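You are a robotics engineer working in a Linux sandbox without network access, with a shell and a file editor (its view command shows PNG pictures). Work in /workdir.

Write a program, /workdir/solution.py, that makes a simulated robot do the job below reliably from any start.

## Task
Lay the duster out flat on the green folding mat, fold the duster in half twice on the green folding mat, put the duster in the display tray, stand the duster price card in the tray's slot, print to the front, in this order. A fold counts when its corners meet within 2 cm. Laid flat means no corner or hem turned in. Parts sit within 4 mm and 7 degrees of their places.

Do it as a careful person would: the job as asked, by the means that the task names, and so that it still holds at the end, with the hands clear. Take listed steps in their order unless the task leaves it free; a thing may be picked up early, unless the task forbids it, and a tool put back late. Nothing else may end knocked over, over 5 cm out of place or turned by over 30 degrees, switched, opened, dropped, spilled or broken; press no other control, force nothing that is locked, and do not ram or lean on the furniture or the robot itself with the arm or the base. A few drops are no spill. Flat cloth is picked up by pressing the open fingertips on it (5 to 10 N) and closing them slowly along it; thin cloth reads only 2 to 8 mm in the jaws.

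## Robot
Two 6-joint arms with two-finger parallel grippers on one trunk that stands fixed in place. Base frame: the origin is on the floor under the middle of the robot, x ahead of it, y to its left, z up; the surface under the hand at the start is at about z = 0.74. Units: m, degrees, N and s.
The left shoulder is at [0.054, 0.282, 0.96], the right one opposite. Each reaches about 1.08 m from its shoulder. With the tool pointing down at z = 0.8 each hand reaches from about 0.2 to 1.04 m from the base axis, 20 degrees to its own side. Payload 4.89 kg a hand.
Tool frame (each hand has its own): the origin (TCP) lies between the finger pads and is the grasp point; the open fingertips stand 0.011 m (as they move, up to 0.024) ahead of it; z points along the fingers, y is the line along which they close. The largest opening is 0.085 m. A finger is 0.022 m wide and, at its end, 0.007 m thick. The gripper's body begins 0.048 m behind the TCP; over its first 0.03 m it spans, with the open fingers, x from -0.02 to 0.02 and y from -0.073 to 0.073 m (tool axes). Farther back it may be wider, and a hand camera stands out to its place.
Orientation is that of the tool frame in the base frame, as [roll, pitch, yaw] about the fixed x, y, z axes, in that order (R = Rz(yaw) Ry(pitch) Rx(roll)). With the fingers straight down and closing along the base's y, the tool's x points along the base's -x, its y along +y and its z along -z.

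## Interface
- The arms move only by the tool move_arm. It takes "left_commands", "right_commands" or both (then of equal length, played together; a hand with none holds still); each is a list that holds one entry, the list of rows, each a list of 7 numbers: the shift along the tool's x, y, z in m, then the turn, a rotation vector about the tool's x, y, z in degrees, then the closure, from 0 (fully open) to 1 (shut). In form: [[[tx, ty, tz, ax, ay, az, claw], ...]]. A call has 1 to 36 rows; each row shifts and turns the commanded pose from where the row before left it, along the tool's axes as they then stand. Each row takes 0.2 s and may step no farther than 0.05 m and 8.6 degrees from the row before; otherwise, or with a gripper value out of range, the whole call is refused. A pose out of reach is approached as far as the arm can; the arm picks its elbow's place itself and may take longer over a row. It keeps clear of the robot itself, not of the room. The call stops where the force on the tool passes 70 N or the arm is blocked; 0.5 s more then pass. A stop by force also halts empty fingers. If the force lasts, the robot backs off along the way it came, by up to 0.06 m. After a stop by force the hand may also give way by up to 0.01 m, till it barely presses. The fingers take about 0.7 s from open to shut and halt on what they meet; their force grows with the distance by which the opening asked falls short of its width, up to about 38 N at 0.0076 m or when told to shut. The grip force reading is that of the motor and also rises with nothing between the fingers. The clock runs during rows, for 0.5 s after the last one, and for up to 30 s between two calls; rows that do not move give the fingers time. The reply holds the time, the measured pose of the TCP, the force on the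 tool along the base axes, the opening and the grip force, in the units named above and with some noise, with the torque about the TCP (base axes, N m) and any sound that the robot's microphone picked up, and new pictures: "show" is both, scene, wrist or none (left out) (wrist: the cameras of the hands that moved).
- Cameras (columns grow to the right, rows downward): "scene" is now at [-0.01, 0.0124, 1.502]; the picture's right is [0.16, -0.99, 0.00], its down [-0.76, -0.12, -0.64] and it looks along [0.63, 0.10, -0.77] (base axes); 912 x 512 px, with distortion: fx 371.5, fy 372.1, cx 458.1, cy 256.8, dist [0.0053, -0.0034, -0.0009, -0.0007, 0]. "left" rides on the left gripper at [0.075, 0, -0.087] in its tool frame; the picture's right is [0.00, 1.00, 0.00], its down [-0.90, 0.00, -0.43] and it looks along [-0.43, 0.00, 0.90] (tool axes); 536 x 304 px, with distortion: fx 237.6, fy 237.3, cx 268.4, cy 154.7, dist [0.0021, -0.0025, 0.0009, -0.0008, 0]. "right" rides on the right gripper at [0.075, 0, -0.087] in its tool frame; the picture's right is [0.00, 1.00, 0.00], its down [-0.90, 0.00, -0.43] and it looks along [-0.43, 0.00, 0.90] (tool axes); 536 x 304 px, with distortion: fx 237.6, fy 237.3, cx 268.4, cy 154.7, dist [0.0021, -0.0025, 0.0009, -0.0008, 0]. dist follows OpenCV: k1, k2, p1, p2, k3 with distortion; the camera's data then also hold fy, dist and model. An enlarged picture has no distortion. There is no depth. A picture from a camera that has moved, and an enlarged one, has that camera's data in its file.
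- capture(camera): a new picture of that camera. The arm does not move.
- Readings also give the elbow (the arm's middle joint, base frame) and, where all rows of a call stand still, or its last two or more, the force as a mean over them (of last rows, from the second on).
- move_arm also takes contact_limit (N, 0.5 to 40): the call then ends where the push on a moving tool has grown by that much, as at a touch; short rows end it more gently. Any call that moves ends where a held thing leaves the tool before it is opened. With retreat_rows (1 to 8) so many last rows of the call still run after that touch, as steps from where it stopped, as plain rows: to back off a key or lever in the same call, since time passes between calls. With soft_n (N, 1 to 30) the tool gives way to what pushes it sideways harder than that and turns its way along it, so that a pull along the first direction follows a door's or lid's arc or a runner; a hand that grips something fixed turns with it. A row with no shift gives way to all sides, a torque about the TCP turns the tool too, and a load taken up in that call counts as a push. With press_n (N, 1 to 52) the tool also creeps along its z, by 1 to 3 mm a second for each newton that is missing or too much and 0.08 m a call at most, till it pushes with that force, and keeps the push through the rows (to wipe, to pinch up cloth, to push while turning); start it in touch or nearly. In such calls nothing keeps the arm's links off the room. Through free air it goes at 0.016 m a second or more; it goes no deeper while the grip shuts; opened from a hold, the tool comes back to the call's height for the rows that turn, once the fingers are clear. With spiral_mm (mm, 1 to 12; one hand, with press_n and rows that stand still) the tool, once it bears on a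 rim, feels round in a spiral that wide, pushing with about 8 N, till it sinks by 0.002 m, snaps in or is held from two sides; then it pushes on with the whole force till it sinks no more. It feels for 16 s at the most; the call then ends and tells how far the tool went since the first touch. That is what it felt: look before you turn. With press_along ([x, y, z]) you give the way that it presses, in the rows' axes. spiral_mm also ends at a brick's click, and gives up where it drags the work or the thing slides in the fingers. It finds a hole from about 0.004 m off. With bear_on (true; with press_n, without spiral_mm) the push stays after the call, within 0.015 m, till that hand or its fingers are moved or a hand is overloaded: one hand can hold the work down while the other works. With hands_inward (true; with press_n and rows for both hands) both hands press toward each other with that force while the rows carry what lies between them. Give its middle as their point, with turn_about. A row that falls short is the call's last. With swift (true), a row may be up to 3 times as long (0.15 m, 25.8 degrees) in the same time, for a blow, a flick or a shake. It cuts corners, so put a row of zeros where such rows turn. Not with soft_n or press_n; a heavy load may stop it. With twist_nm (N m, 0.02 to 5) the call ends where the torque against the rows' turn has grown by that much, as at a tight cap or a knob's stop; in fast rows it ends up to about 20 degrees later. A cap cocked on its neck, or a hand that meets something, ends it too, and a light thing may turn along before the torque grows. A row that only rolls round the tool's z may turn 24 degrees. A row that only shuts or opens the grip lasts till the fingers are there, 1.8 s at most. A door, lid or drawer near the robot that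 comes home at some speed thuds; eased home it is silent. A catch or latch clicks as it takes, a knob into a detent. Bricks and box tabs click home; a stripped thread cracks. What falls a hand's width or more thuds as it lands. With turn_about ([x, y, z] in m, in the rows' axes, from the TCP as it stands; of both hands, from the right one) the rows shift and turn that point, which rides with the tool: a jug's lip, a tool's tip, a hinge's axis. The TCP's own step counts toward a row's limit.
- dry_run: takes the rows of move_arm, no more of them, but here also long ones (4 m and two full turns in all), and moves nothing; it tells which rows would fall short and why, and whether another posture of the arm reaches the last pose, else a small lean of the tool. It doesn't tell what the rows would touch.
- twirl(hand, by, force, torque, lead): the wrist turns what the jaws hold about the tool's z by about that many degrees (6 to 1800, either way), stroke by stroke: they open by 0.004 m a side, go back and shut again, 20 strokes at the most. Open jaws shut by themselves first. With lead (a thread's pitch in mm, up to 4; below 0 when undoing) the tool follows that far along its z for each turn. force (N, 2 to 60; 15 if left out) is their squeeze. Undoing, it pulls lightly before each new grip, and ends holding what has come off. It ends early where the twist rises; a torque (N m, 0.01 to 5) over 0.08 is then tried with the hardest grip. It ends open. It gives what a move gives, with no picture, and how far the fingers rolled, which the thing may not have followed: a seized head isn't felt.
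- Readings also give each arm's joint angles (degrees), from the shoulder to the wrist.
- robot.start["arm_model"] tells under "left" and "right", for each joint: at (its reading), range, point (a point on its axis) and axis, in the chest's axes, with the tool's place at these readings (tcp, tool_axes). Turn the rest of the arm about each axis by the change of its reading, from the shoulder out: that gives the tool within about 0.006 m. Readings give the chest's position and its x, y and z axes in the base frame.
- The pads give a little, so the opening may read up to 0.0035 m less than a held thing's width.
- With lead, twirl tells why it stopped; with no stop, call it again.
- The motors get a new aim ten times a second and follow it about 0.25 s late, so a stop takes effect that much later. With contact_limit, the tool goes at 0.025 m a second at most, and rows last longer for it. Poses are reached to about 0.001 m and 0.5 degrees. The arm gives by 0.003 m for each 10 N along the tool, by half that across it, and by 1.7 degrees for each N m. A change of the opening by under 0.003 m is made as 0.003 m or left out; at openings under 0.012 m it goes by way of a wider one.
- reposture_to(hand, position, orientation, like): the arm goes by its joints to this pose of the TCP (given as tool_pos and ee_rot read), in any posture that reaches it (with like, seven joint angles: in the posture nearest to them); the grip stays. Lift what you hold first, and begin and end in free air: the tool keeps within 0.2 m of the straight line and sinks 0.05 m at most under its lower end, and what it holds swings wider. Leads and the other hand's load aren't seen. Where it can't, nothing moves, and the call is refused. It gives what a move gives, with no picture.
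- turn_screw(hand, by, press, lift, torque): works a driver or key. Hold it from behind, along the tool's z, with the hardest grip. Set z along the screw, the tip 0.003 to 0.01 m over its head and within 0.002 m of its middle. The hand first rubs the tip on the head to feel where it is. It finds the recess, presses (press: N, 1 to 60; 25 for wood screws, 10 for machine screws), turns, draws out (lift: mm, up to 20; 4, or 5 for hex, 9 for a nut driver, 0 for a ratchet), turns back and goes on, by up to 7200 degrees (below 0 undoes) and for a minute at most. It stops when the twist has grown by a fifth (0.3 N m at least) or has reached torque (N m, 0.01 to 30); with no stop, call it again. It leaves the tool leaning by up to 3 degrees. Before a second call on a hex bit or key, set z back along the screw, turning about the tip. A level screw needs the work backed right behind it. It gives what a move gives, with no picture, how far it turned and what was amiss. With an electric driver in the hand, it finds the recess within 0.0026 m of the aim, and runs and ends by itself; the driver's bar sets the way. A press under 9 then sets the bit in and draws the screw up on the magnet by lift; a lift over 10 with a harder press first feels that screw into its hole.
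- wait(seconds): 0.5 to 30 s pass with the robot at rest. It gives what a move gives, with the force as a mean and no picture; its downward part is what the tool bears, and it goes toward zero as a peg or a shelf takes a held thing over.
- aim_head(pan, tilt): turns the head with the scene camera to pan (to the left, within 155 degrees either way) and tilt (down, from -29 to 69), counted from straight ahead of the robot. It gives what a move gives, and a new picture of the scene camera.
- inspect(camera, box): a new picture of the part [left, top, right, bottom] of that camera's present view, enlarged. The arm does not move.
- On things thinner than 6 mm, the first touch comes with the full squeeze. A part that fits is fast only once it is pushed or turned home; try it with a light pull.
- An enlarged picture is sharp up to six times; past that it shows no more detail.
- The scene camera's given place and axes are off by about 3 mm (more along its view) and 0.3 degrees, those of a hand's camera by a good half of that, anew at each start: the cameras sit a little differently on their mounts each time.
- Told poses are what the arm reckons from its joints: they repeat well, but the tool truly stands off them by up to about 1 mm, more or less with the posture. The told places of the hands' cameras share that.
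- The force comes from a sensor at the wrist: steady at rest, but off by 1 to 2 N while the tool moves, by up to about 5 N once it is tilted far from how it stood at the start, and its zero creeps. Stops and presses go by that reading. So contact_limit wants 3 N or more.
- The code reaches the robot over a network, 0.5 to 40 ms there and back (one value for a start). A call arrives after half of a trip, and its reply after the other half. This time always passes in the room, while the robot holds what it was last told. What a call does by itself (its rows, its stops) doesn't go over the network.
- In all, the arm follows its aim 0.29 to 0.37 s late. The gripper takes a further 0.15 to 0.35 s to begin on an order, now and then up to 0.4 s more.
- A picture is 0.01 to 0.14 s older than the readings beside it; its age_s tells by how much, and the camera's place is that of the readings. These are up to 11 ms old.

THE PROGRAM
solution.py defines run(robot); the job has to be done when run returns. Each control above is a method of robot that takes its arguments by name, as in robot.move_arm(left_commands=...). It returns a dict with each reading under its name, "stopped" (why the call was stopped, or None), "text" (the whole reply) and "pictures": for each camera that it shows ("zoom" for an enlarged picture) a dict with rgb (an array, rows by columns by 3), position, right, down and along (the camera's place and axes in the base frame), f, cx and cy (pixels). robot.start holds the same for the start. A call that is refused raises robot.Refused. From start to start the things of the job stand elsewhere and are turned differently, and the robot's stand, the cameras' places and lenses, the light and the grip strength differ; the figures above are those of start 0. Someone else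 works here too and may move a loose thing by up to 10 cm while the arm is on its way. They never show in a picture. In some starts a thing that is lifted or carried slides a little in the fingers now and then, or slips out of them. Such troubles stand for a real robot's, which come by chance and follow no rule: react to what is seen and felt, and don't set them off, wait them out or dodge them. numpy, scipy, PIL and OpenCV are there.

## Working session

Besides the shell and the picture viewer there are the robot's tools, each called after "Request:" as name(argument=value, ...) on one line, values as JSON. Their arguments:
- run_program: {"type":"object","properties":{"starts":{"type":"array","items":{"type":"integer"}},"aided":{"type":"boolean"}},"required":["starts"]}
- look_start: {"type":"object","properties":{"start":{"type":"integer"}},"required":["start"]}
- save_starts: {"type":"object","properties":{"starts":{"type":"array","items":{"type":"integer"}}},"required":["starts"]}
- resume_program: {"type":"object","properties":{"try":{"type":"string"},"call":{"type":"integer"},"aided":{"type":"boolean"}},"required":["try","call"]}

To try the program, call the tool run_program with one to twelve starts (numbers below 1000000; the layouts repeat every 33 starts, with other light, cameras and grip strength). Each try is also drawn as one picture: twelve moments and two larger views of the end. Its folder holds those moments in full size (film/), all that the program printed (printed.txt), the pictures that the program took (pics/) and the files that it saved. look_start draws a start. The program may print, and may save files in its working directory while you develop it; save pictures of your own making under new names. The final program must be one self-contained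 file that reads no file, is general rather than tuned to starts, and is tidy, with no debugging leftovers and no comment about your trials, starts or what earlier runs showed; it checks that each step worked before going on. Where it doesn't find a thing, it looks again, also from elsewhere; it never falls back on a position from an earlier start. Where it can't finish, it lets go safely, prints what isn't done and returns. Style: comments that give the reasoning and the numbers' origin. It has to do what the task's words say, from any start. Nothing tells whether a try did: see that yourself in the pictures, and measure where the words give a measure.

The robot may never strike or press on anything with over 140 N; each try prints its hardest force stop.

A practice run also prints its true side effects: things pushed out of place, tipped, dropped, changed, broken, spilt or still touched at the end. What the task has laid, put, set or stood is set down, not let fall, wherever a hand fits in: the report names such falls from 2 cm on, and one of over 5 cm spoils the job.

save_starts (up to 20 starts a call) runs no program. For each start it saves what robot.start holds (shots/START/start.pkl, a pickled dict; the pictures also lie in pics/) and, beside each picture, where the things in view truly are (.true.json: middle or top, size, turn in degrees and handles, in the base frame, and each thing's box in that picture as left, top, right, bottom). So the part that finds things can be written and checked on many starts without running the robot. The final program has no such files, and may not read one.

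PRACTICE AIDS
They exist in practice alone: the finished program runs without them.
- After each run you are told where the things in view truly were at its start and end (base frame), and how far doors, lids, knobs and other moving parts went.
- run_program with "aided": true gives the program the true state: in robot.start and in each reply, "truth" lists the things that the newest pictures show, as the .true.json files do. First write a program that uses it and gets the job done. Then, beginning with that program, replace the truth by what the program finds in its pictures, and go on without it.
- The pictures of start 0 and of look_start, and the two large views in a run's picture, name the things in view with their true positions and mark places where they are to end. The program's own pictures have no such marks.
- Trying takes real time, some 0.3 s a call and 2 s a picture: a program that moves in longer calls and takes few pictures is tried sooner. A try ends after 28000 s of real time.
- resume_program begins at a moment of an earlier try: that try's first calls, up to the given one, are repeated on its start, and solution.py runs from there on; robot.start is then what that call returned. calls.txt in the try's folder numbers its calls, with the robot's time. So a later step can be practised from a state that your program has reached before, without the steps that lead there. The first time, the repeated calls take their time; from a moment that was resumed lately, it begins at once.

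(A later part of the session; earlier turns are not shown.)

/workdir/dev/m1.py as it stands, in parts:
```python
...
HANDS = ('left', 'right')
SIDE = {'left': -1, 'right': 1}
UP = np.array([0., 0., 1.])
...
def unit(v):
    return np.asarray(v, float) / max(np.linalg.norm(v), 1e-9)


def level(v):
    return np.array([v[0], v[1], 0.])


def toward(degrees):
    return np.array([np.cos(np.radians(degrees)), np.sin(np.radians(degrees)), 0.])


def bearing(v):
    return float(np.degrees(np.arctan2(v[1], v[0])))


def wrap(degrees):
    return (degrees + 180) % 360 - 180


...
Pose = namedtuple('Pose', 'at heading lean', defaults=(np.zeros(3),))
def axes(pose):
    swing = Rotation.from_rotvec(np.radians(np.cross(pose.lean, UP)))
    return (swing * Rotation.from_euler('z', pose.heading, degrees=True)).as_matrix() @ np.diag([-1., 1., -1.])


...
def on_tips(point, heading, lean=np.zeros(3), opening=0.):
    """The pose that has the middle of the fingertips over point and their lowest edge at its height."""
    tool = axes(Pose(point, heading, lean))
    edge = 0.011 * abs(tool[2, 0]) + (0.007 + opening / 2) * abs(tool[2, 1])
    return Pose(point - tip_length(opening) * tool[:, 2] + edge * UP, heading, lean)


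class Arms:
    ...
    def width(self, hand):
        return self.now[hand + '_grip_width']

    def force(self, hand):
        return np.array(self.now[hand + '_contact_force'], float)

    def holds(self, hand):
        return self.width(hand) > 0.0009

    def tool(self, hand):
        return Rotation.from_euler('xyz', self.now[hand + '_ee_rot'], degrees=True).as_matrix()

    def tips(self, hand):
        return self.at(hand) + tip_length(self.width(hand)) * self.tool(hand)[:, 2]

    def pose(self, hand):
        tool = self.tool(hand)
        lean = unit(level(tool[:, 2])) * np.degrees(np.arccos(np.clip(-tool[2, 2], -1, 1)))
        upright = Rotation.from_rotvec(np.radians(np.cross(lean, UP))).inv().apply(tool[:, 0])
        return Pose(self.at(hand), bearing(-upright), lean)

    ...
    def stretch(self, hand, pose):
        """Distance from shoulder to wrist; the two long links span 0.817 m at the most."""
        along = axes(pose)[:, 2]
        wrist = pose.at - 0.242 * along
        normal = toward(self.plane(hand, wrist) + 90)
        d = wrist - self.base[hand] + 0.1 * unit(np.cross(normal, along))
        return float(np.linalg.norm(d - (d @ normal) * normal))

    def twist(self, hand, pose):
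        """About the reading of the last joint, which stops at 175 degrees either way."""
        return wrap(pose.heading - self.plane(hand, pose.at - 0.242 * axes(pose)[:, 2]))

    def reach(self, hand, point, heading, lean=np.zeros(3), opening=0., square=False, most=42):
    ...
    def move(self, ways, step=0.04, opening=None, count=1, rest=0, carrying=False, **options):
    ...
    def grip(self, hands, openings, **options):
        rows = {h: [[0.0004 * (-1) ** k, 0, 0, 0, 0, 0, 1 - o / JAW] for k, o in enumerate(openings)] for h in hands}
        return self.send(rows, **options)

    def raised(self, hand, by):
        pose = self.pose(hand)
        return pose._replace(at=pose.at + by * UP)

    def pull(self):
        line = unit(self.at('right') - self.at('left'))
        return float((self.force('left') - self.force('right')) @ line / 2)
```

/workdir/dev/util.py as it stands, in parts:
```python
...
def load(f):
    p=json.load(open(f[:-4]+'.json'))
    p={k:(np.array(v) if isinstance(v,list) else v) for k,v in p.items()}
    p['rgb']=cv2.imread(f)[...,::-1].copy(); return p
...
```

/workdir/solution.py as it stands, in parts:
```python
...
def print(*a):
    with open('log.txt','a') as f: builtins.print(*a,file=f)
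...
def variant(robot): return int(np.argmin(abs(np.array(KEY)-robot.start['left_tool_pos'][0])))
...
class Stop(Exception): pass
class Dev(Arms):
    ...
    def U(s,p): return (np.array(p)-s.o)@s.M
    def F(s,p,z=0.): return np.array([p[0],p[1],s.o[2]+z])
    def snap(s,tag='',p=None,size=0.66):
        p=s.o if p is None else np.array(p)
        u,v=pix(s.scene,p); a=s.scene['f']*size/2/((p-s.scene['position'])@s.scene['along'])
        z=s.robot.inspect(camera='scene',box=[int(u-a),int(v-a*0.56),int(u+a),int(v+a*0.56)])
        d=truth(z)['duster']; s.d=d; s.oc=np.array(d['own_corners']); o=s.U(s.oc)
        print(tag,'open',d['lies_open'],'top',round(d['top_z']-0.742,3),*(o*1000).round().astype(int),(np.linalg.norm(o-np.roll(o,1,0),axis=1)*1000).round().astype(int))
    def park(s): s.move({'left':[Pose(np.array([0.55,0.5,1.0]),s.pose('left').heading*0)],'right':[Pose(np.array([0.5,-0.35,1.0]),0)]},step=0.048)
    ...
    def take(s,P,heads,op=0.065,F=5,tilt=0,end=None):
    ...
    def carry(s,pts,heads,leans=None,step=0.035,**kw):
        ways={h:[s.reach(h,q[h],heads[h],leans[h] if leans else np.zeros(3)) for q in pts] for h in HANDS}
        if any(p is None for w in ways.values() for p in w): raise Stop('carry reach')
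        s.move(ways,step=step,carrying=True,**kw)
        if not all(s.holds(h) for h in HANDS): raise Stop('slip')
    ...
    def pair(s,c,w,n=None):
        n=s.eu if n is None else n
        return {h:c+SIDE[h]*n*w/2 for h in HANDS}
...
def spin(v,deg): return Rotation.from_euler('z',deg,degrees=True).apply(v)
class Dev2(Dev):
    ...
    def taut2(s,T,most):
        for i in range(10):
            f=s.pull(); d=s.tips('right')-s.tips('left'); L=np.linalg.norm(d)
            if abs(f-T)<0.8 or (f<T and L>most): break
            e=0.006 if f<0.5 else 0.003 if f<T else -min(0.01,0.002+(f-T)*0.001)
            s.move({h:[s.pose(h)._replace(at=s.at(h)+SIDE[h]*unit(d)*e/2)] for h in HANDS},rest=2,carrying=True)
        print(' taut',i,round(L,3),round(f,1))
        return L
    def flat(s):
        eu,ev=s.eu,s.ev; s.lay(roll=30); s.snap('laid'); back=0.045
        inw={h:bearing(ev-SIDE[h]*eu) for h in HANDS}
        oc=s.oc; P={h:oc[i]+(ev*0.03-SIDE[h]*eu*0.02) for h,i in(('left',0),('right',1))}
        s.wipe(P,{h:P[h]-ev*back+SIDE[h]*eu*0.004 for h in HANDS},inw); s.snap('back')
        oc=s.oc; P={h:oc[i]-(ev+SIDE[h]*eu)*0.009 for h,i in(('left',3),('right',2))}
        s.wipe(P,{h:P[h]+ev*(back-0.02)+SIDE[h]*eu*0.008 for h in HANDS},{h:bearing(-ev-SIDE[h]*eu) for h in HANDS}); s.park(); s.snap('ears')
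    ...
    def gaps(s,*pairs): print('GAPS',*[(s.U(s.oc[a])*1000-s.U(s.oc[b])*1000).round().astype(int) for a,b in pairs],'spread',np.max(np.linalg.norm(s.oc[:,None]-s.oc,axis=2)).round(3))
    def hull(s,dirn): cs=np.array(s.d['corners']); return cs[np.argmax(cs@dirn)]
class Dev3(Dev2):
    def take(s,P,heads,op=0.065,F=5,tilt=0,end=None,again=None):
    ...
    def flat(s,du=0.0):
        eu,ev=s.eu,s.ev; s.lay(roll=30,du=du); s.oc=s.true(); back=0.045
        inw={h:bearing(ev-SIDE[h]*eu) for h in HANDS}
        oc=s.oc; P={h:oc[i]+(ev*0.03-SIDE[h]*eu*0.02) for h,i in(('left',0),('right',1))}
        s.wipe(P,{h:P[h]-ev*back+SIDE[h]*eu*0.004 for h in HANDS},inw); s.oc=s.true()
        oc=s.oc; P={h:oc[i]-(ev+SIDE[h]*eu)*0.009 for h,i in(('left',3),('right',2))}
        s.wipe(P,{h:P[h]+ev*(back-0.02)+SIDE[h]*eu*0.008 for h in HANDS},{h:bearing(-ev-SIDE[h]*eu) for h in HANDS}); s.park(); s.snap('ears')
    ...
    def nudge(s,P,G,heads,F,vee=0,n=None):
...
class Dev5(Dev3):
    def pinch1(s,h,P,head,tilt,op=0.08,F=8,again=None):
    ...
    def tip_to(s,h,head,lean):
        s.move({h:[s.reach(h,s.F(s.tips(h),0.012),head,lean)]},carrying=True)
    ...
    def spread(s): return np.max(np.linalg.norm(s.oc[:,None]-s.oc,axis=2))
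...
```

View /workdir/view/a.png

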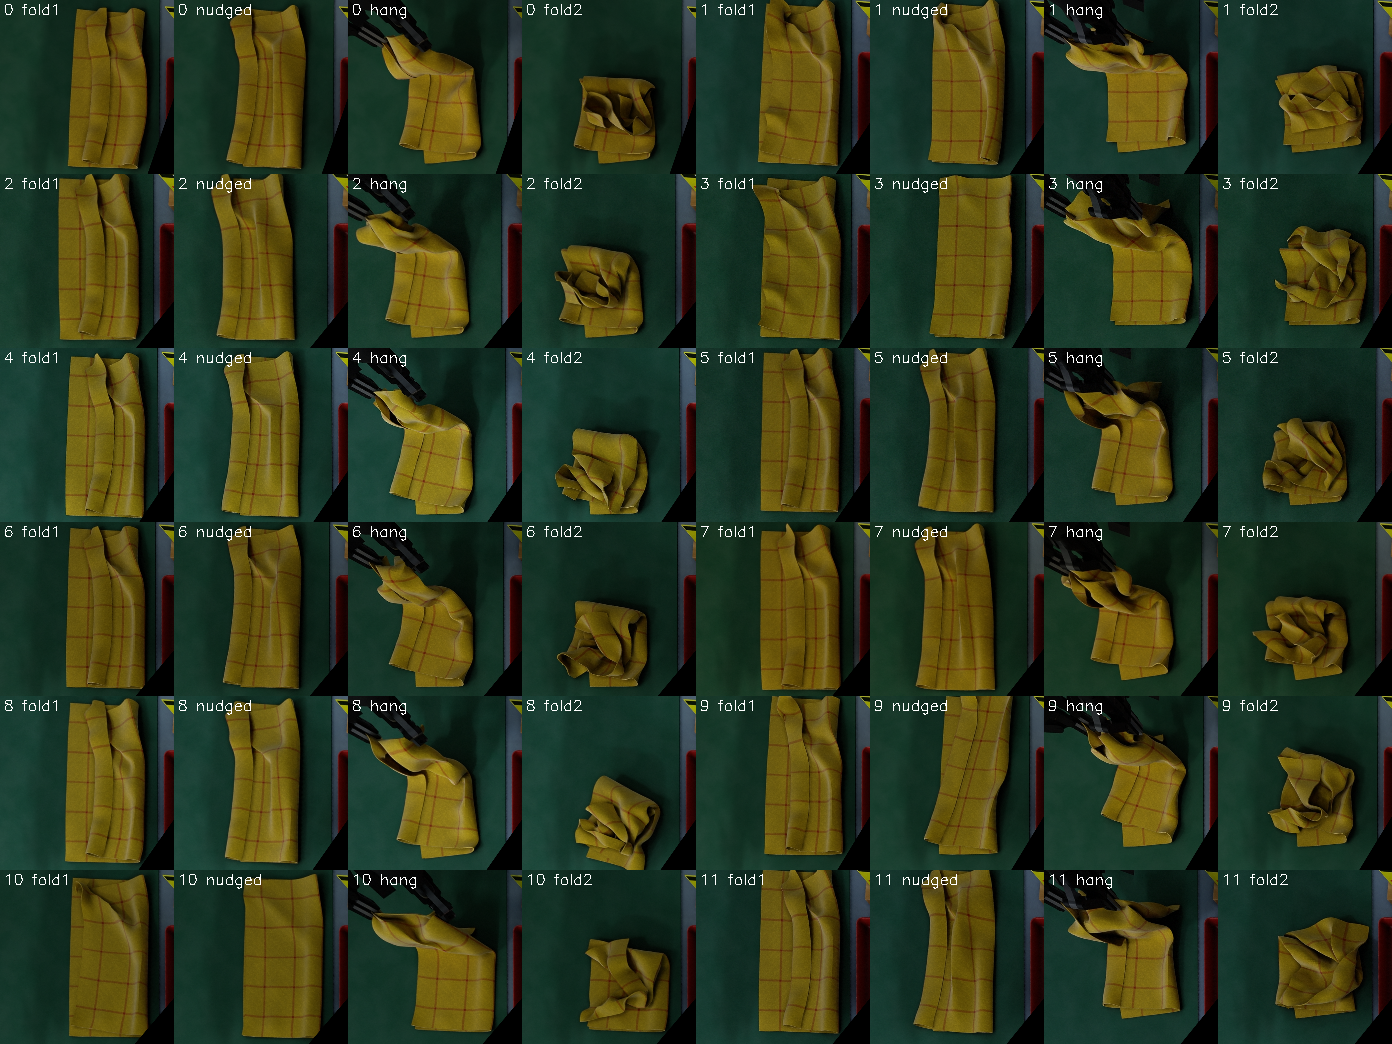

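```bash
cd /workdir; cat > dev/d6.py <<'E'
def pose_of(at,tool):
    lean=unit(level(tool[:,2]))*np.degrees(np.arccos(np.clip(-tool[2,2],-1,1)))
    upright=Rotation.from_rotvec(np.radians(np.cross(lean,UP))).inv().apply(tool[:,0])
    return Pose(at,bearing(-upright),lean)
def frame(z,x):
    z=unit(z); x=unit(x-(x@z)*z); return np.array([x,np.cross(z,x),z]).T
def by_tips(tip,tool): return pose_of(tip-0.024*tool[:,2],tool)
class Dev6(Dev5):
    def mid(s,op=0.06,F=7,d=0.013,u0=0.0,vc=-0.02,T=2,roll=0):
        eu,ev=s.eu,s.ev; oc=s.oc; a=(oc[0]+oc[3])/2; b=(oc[1]+oc[2])/2; n=unit(level(b-a)); hd={h:bearing(-SIDE[h]*n) for h in HANDS}
        end={h:bearing(-SIDE[h]*ev) for h in HANDS}
        got=s.take({'left':a+n*d,'right':b-n*d},hd,op=op,F=F,end=end); w=np.linalg.norm(s.tips('left')-s.tips('right')); c=s.F((a+b)/2)
        s.carry([s.pair(c+0.185*UP,w,n)],got,step=0.025); w=s.taut2(T,w+0.02); turn=wrap(bearing(ev)-bearing(n)); c1=s.W(u0,vc)
        ways={h:[s.reach(h,s.pair(c+(c1-c)*t+0.185*UP,w,spin(n,turn*t))[h],got[h]+turn*t) for t in np.linspace(0,1,7)[1:]] for h in HANDS}
        s.move(ways,step=0.025,carrying=True,rest=3); s.snap('hang1'); got={h:got[h]+turn for h in HANDS}; w=s.taut2(T,w+0.01)
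        at=lambda u,z:s.pair(s.W(u,vc,z),w,ev)
        s.carry([at(u0+0.01,0.155),at(u0+0.05,0.115),at(0.11,0.06),at(0.155,0.022),at(0.178,0.008)],got,{h:-eu*roll for h in HANDS},step=0.02)
        s.grip(HANDS,[0.04]*3); s.move({h:[s.raised(h,0.1)] for h in HANDS}); s.park(); s.snap('fold1')
        oc=s.oc; s.ix={}
        for h,pr in(('left',(0,3)),('right',(1,2))): s.ix[h]=pr
        s.gaps((0,3),(1,2))
    def align(s,F=4,tol=0.008):
        # after a +90 turn the old back half (2,3) faces -u and ends on top... decided by height below
        for it in range(3):
            oc=s.oc; top={'left':oc[0],'right':oc[1]}; low={'left':oc[3],'right':oc[2]}; n=unit(level(low['right']-low['left'])); e=np.cross(UP,n)
            if s.swap: top,low=low,top
            if max(np.linalg.norm(top[h]-low[h]) for h in HANDS)<tol: break
            G={h:level(low[h]-top[h]) for h in HANDS}; P={}
            for h in HANDS:
                if G[h]@e<-0.008: P[h]=top[h]-e*0.09-SIDE[h]*n*0.02
                else: P[h]=top[h]-(e+SIDE[h]*n)*0.016
            s.nudge(P,G,{h:bearing(-e-SIDE[h]*n) for h in HANDS},F); s.snap('nudged'); s.gaps((0,3),(1,2))
    def face(s,h,tip,z,x,op):
        R=frame(z,x); p=by_tips(tip-0.004*UP,R); back=-level(R[:,2])
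        s.move({h:[p._replace(at=p.at+back*0.05+0.08*UP),p._replace(at=p.at+back*0.04),p._replace(at=p.at+back*0.012)]},opening=op)
        s.move({h:[p]},step=0.004,contact_limit=5)
        s.move({h:[s.raised(h,0.004)]},opening=0,count=4,rest=3)
        print('face',h,s.width(h),(s.U(s.tips(h))*1000).round(),round(s.stretch(h,p),3),s.force(h)); return R
E
cat > dev/e16.py <<'E'
def go(s,k):
    eu,ev=s.eu,s.ev; over=[0.02,0.028][k//2%2]; lean=[88,70][k//4%2]; m=[dict(),dict(op=0.075,roll=-25),dict(op=0.05,d=0.02,roll=20)][k%3]
    print(k,'over',over,'lean',lean,m)
    s.flat(); s.mid(**m); s.swap=True; s.align()
    oc=s.oc; n=unit(level(oc[1]+oc[2]-oc[0]-oc[3])); e=np.cross(UP,n); a=(oc[0]+oc[3])/2; b=(oc[1]+oc[2])/2
    apex=max((c-a)@-e for c in np.array(s.d['corners'])); print('apex',round(apex,3)); apex=0.152
    P={'left':a-e*(apex-0.014)+n*0.06,'right':b-e*(apex-0.014)-n*0.04}; EDGE=-0.21
    a2=s.W(0.025,EDGE-over); tf=lambda p:a2+spin(level(p-a),wrap(bearing(ev)-bearing(n)))
    s.nudge(P,{h:level(tf(P[h])-P[h]) for h in HANDS},{h:bearing(-SIDE[h]*ev) for h in HANDS},8); s.snap('shifted'); s.gaps((0,3),(1,2))
    oc=s.oc; ua=s.U((oc[0]+oc[3])/2)[0]; sl,cl=np.sin(np.radians(lean)),np.cos(np.radians(lean))
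    s.move({'left':[on_tips(s.W(ua,-0.27,0.15),bearing(eu),ev*45)],'right':[on_tips(s.W(0.22,-0.26,0.15),bearing(eu+ev),unit(ev-eu)*45)]})
    R={'left':s.face('left',s.W(ua+0.013,EDGE-0.003-0.007*cl),ev*sl-UP*cl,-eu,0.04),
       'right':s.face('right',s.W(ua+0.135,EDGE-0.010-0.007*cl),unit(ev-eu)*sl-UP*cl,-eu-ev,0.045)}
    s.snap('gripped')
    if not all(s.holds(h) for h in HANDS): raise Stop('face')
    T={h:s.tips(h) for h in HANDS}; b=s.U((oc[1]+oc[2])/2); g=over-0.003
    D=b[1]-g+0.004-s.U(T['left'])[1]; du=b[0]-ua
    def way(L): return {h:[by_tips(s.F(T[h],z)+ev*x+eu*du*x/D,Rotation.from_rotvec(-eu*np.radians(p)).as_matrix()@R[h]) for x,z,p in L] for h in HANDS}
    s.move(way([(0.004,0.025,10),(0.035,0.06,35),(0.08,0.10,60),(0.14,0.115,lean-5)]),step=0.02,carrying=True); s.snap('hang'); print('pull',s.pull(),[s.width(h) for h in HANDS])
    W=way([(D-0.08,0.065,lean+5),(D-0.03,0.03,lean+12),(D,0.018,lean+15)]); print([round(s.stretch(h,W[h][-1]),3) for h in HANDS])
    s.move(W,step=0.015,carrying=True,rest=1); print('hands',*[(s.U(s.tips(h))*1000).round() for h in HANDS],[s.width(h) for h in HANDS]); s.snap('land')
    s.grip(HANDS,[0.03]*3); s.move({h:[s.raised(h,0.1)] for h in HANDS}); s.park(); s.snap('fold2'); s.gaps((2,1),(3,1),(0,1))
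    if s.spread()>0.05: return
    oc=s.oc; sg=[-1,1][k%2]; a=s.hull(-eu+sg*ev); b=s.hull(eu+sg*ev); hd={h:bearing(-sg*ev-SIDE[h]*eu) for h in HANDS}; le={h:-SIDE[h]*eu*12 for h in HANDS}
    got={'left':s.pinch1('left',a+toward(hd['left'])*0.024,hd['left'],-15,op=0.085,F=10)}; s.tip_to('left',got['left'],le['left']*1.5); s.snap('.L')
    p=s.pose('left'); s.move({'left':[p._replace(at=p.at+eu*0.012)]},carrying=True)
    got['right']=s.pinch1('right',b+toward(hd['right'])*0.024,hd['right'],0,op=0.085,F=10); s.snap('.R')
    w=np.linalg.norm(s.tips('left')-s.tips('right')); c=s.U((s.tips('left')+s.tips('right'))/2)
    at=lambda u,v,z:s.pair(s.W(u,v,z),w); v0=-0.055
    s.carry([at(c[0],c[1]-sg*0.03,0.08),at(c[0],c[1]-sg*0.08,0.16),at(c[0],c[1]-sg*0.1,0.22),at(0.339,v0-sg*0.08,0.22)],got,le,step=0.025); w=s.taut2(1,w+0.015); s.snap('lifted',s.W(0.3,0))
    s.carry([at(0.339,v0-sg*0.08,0.15),at(0.339,v0-sg*0.035,0.11),at(0.339,v0+sg*0.025,0.045),at(0.339,v0+sg*0.066,0.012)],got,le,step=0.02)
    s.grip(HANDS,[0.035]*3); s.move({h:[s.raised(h,0.12)] for h in HANDS}); s.park(); s.snap('tray',s.W(0.3,0)); s.gaps((2,1),(3,1),(0,1))
def run(robot):
    s=Dev6(robot); t=time.time(); k=variant(robot)
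    if k<1:
        for u,v,z,hd in((0.339,0.0,0.2,90),(0.339,0.06,0.14,90),(0.339,0.06,0.14,180),(0.29,0.12,0.2,90),(0.2,-0.19,0.12,90)):
            s.move({'right':[on_tips(s.W(u,v,z),bearing(s.eu)+hd)]},show='wrist',opening=0.085,rest=2)
    try: go(s,k)
    except Stop as e: print('STOPPED',e)
    print('t',s.now['t'],'real',round(time.time()-t))
E
cat dev/m1.py dev/d[12356].py dev/e16.py > solution.py; python3 - <<'E'
exec(open('/workdir/solution.py').read())
import pickle
class R: pass
r=R(); r.start=pickle.load(open('/workdir/shots/0/start.pkl','rb'))
a=Arms(r); eu=toward(-135); ev=toward(-45); o=np.array([0.776,0.206,0.742]); W=lambda u,v,z=0:o+u*eu+v*ev+z*UP
for lean in (88,70):
  sl,cl=np.sin(np.radians(lean)),np.cos(np.radians(lean))
  for h,p,z,x in (('left',W(0.04,-0.213),ev*sl-UP*cl,-eu),('right',W(0.16,-0.22),unit(ev-eu)*sl-UP*cl,-eu-ev)):
    Rm=frame(z,x); P=by_tips(p,Rm); builtins.print(h,P,a.stretch(h,P),a.twist(h,P))
    P=by_tips(p+0.28*ev,Rotation.from_rotvec(-eu*np.radians(lean+15)).as_matrix()@Rm); builtins.print('   ',P,a.stretch(h,P),a.twist(h,P),axes(P)[:,2]@np.array([eu,ev,UP]).T)
E
```

```text
left Pose(at=array([0.58 , 0.345, 0.743]), heading=-135.0, lean=array([ 62.225, -62.225,   0.   ])) 0.4365478338363469 -172.1367552259157
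    Pose(at=array([0.799, 0.126, 0.765]), heading=-135.0, lean=array([-10.607,  10.607,   0.   ])) 0.7481781039238865 -120.6818336541465 [ 0.    -0.259 -0.966]
right Pose(at=array([0.483, 0.248, 0.743]), heading=-90.0, lean=array([88.,  0.,  0.])) 0.7391085136876231 -153.65639021040568
    Pose(at=array([0.697, 0.035, 0.758]), heading=-139.58616087596283, lean=array([23.355, 40.902,  0.   ])) 0.5413790749390239 -155.99126026684533 [-0.707 -0.193 -0.681]
left Pose(at=array([0.581, 0.344, 0.75 ]), heading=-135.0, lean=array([ 49.497, -49.497,   0.   ])) 0.30808476693895925 -169.50110679732998
    Pose(at=array([0.799, 0.126, 0.765]), heading=-135.0, lean=array([-10.607,  10.607,   0.   ])) 0.7481781039238865 -120.6818336541465 [ 0.    -0.259 -0.966]
right Pose(at=array([0.485, 0.248, 0.75 ]), heading=-90.0, lean=array([70.,  0.,  0.])) 0.6551759718662664 -152.46659317225547
    Pose(at=array([0.699, 0.034, 0.759]), heading=-124.66606838983789, lean=array([17.277, 42.882,  0.   ])) 0.5517887646299203 -139.65440620165685 [-0.664 -0.283 -0.692]
```

```bash
cd /workdir; ls; ls dev; wc -l dev/*.py; ls tries 2>/dev/null | tail -30
```

```text
dev
pics
runs
shots
solution.py
start0
view
d1.py
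d2.py
d3.py
d4.py
d5.py
d6.py
e1.py
e10.py
e11.py
e12.py
e13.py
e14.py
e15.py
e16.py
e2.py
e3.py
e4.py
e5.py
e6.py
e7.py
e8.py
e9.py
last.py
lib0.py
list.py
m1.py
mont.py
s2.py
s3.py
s4.py
s5.py
s6.py
util.py
  107 dev/d1.py
   59 dev/d2.py
   62 dev/d3.py
   15 dev/d4.py
   63 dev/d5.py
   38 dev/d6.py
   23 dev/e1.py
   36 dev/e10.py
   37 dev/e11.py
   20 dev/e12.py
   35 dev/e13.py
    9 dev/e14.py
   25 dev/e15.py
   40 dev/e16.py
   22 dev/e2.py
   16 dev/e3.py
   27 dev/e4.py
   36 dev/e5.py
   33 dev/e6.py
   28 dev/e7.py
   31 dev/e8.py
   35 dev/e9.py
   13 dev/last.py
  266 dev/lib0.py
    9 dev/list.py
  173 dev/m1.py
   15 dev/mont.py
    9 dev/s2.py
   10 dev/s3.py
    8 dev/s4.py
   15 dev/s5.py
    5 dev/s6.py
   14 dev/util.py
 1334 total
```

```bash
cd /workdir; cat dev/m1.py
```

```text
import re
from collections import namedtuple

import cv2
import numpy as np
from scipy import ndimage, optimize
from scipy.spatial.transform import Rotation

HANDS = ('left', 'right')
SIDE = {'left': -1, 'right': 1}
UP = np.array([0., 0., 1.])
JAW = 0.085


def unit(v):
    return np.asarray(v, float) / max(np.linalg.norm(v), 1e-9)


def level(v):
    return np.array([v[0], v[1], 0.])


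def toward(degrees):
    return np.array([np.cos(np.radians(degrees)), np.sin(np.radians(degrees)), 0.])


def bearing(v):
    return float(np.degrees(np.arctan2(v[1], v[0])))


def wrap(degrees):
    return (degrees + 180) % 360 - 180


# A place of a hand: the TCP, the bearing that its camera looks along (the fingers close across it),
# and the lean, a level vector in degrees that points the way the fingertips lean.
Pose = namedtuple('Pose', 'at heading lean', defaults=(np.zeros(3),))


def axes(pose):
    swing = Rotation.from_rotvec(np.radians(np.cross(pose.lean, UP)))
    return (swing * Rotation.from_euler('z', pose.heading, degrees=True)).as_matrix() @ np.diag([-1., 1., -1.])


def tip_length(opening):
    """How far the fingertips stand ahead of the TCP: they swing forward as they close."""
    return float(np.interp(opening, [0, 0.03, 0.04, 0.06, JAW], [0.024, 0.0235, 0.0225, 0.019, 0.011]))


def on_tips(point, heading, lean=np.zeros(3), opening=0.):
    """The pose that has the middle of the fingertips over point and their lowest edge at its height."""
    tool = axes(Pose(point, heading, lean))
    edge = 0.011 * abs(tool[2, 0]) + (0.007 + opening / 2) * abs(tool[2, 1])
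    return Pose(point - tip_length(opening) * tool[:, 2] + edge * UP, heading, lean)


class Arms:
    def __init__(self, robot):
        self.robot = robot
        self.now = robot.start
        self.closure = {h: float(np.clip(1 - self.width(h) / JAW, 0, 1)) if self.width(h) > 0.012 else 1. for h in HANDS}
        self.base = {'left': np.array([0.06, 0.42, 0.96]), 'right': np.array([0.06, -0.42, 0.96])}

    def at(self, hand):
        return np.array(self.now[hand + '_tool_pos'], float)

    def width(self, hand):
        return self.now[hand + '_grip_width']

    def force(self, hand):
        return np.array(self.now[hand + '_contact_force'], float)

    def holds(self, hand):
        return self.width(hand) > 0.0009

    def tool(self, hand):
        return Rotation.from_euler('xyz', self.now[hand + '_ee_rot'], degrees=True).as_matrix()

    def tips(self, hand):
        return self.at(hand) + tip_length(self.width(hand)) * self.tool(hand)[:, 2]

    def pose(self, hand):
        tool = self.tool(hand)
        lean = unit(level(tool[:, 2])) * np.degrees(np.arccos(np.clip(-tool[2, 2], -1, 1)))
        upright = Rotation.from_rotvec(np.radians(np.cross(lean, UP))).inv().apply(tool[:, 0])
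        return Pose(self.at(hand), bearing(-upright), lean)

    def plane(self, hand, point):
        """Bearing of the plane that the arm's long links swing in; the wrist is 0.134 m to its inner side."""
        d = level(point - self.base[hand])
        return bearing(d) - SIDE[hand] * np.degrees(np.arcsin(0.134 / max(np.linalg.norm(d), 0.2)))

    def stretch(self, hand, pose):
        """Distance from shoulder to wrist; the two long links span 0.817 m at the most."""
        along = axes(pose)[:, 2]
        wrist = pose.at - 0.242 * along
        normal = toward(self.plane(hand, wrist) + 90)
        d = wrist - self.base[hand] + 0.1 * unit(np.cross(normal, along))
        return float(np.linalg.norm(d - (d @ normal) * normal))

    def twist(self, hand, pose):
        """About the reading of the last joint, which stops at 175 degrees either way."""
        return wrap(pose.heading - self.plane(hand, pose.at - 0.242 * axes(pose)[:, 2]))

    def reach(self, hand, point, heading, lean=np.zeros(3), opening=0., square=False, most=42):
        out = unit(level(point - self.base[hand]))
        if square:
            out = toward(heading) * np.sign(out @ toward(heading))
        for extra in np.arange(0, 70, 1.5):
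            pose = on_tips(point, heading, lean + extra * out, opening)
            if np.linalg.norm(pose.lean) > most:
                break
            if self.stretch(hand, pose) < 0.797:
                return pose
        return None

    def rows(self, ways, step, count):
        now = {h: self.pose(h) for h in ways}
        rows, ends = {h: [] for h in ways}, []
        for leg in zip(*ways.values()):
            goal = dict(zip(ways, leg))
            turn = {h: wrap(goal[h].heading - now[h].heading) for h in ways}
            for h in ways:
                turn[h] += 360 * round((self.twist(h, goal[h]) - self.twist(h, now[h]) - turn[h]) / 360)
            n = max([count] + [int(np.ceil(max(np.linalg.norm(goal[h].at - now[h].at) / step,
                                               np.hypot(turn[h], np.linalg.norm(goal[h].lean - now[h].lean)) / 8)))
                               for h in ways])
            for h in ways:
                a, b = now[h], goal[h]
                track = [axes(Pose(None, a.heading + turn[h] * k / n, a.lean + (b.lean - a.lean) * k / n))
                         for k in range(n + 1)]
                rows[h] += [[*(p.T @ (b.at - a.at) / n), *Rotation.from_matrix(p.T @ q).as_rotvec(degrees=True)]
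                            for p, q in zip(track, track[1:])]
            now = goal
            ends.append(len(rows[h]))
        return rows, ends

    def send(self, rows, **options):
        commands = {h + '_commands': [[[float(x) for x in row] for row in rows[h]]] for h in rows}
        self.now = self.robot.move_arm(**commands, **options)
        for h in rows:
            self.closure[h] = rows[h][-1][6]
        return self.now['stopped']

    def move(self, ways, step=0.04, opening=None, count=1, rest=0, carrying=False, **options):
        for _ in range(4):
            rows, ends = self.rows(ways, step, count)
            for h in ways:
                closure = self.closure[h] if opening is None else 1 - opening / JAW
                rows[h] = [row + [closure] for row in rows[h] + [[0.] * 6] * rest]
            for first in range(0, ends[-1] + rest, 36):
                stopped = self.send({h: rows[h][first:first + 36] for h in ways}, **options)
                if stopped:
                    break
            if not stopped or carrying or 'left the tool' not in stopped:
                break
            done = first + int(re.search(r'row (\d+)', stopped).group(1))
            ways = {h: [p for p, end in zip(ways[h], ends) if end >= min(done, ends[-1])] for h in ways}
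        miss = max(np.linalg.norm(self.at(h) - ways[h][-1].at) for h in ways)
        if stopped or miss > 0.008: print('MOVE', (stopped or '')[:80], round(miss, 3))
        return not stopped and miss < 0.012

    def grip(self, hands, openings, **options):
        rows = {h: [[0.0004 * (-1) ** k, 0, 0, 0, 0, 0, 1 - o / JAW] for k, o in enumerate(openings)] for h in hands}
        return self.send(rows, **options)

    def raised(self, hand, by):
        pose = self.pose(hand)
        return pose._replace(at=pose.at + by * UP)

    def pull(self):
        line = unit(self.at('right') - self.at('left'))
        return float((self.force('left') - self.force('right')) @ line / 2)
```

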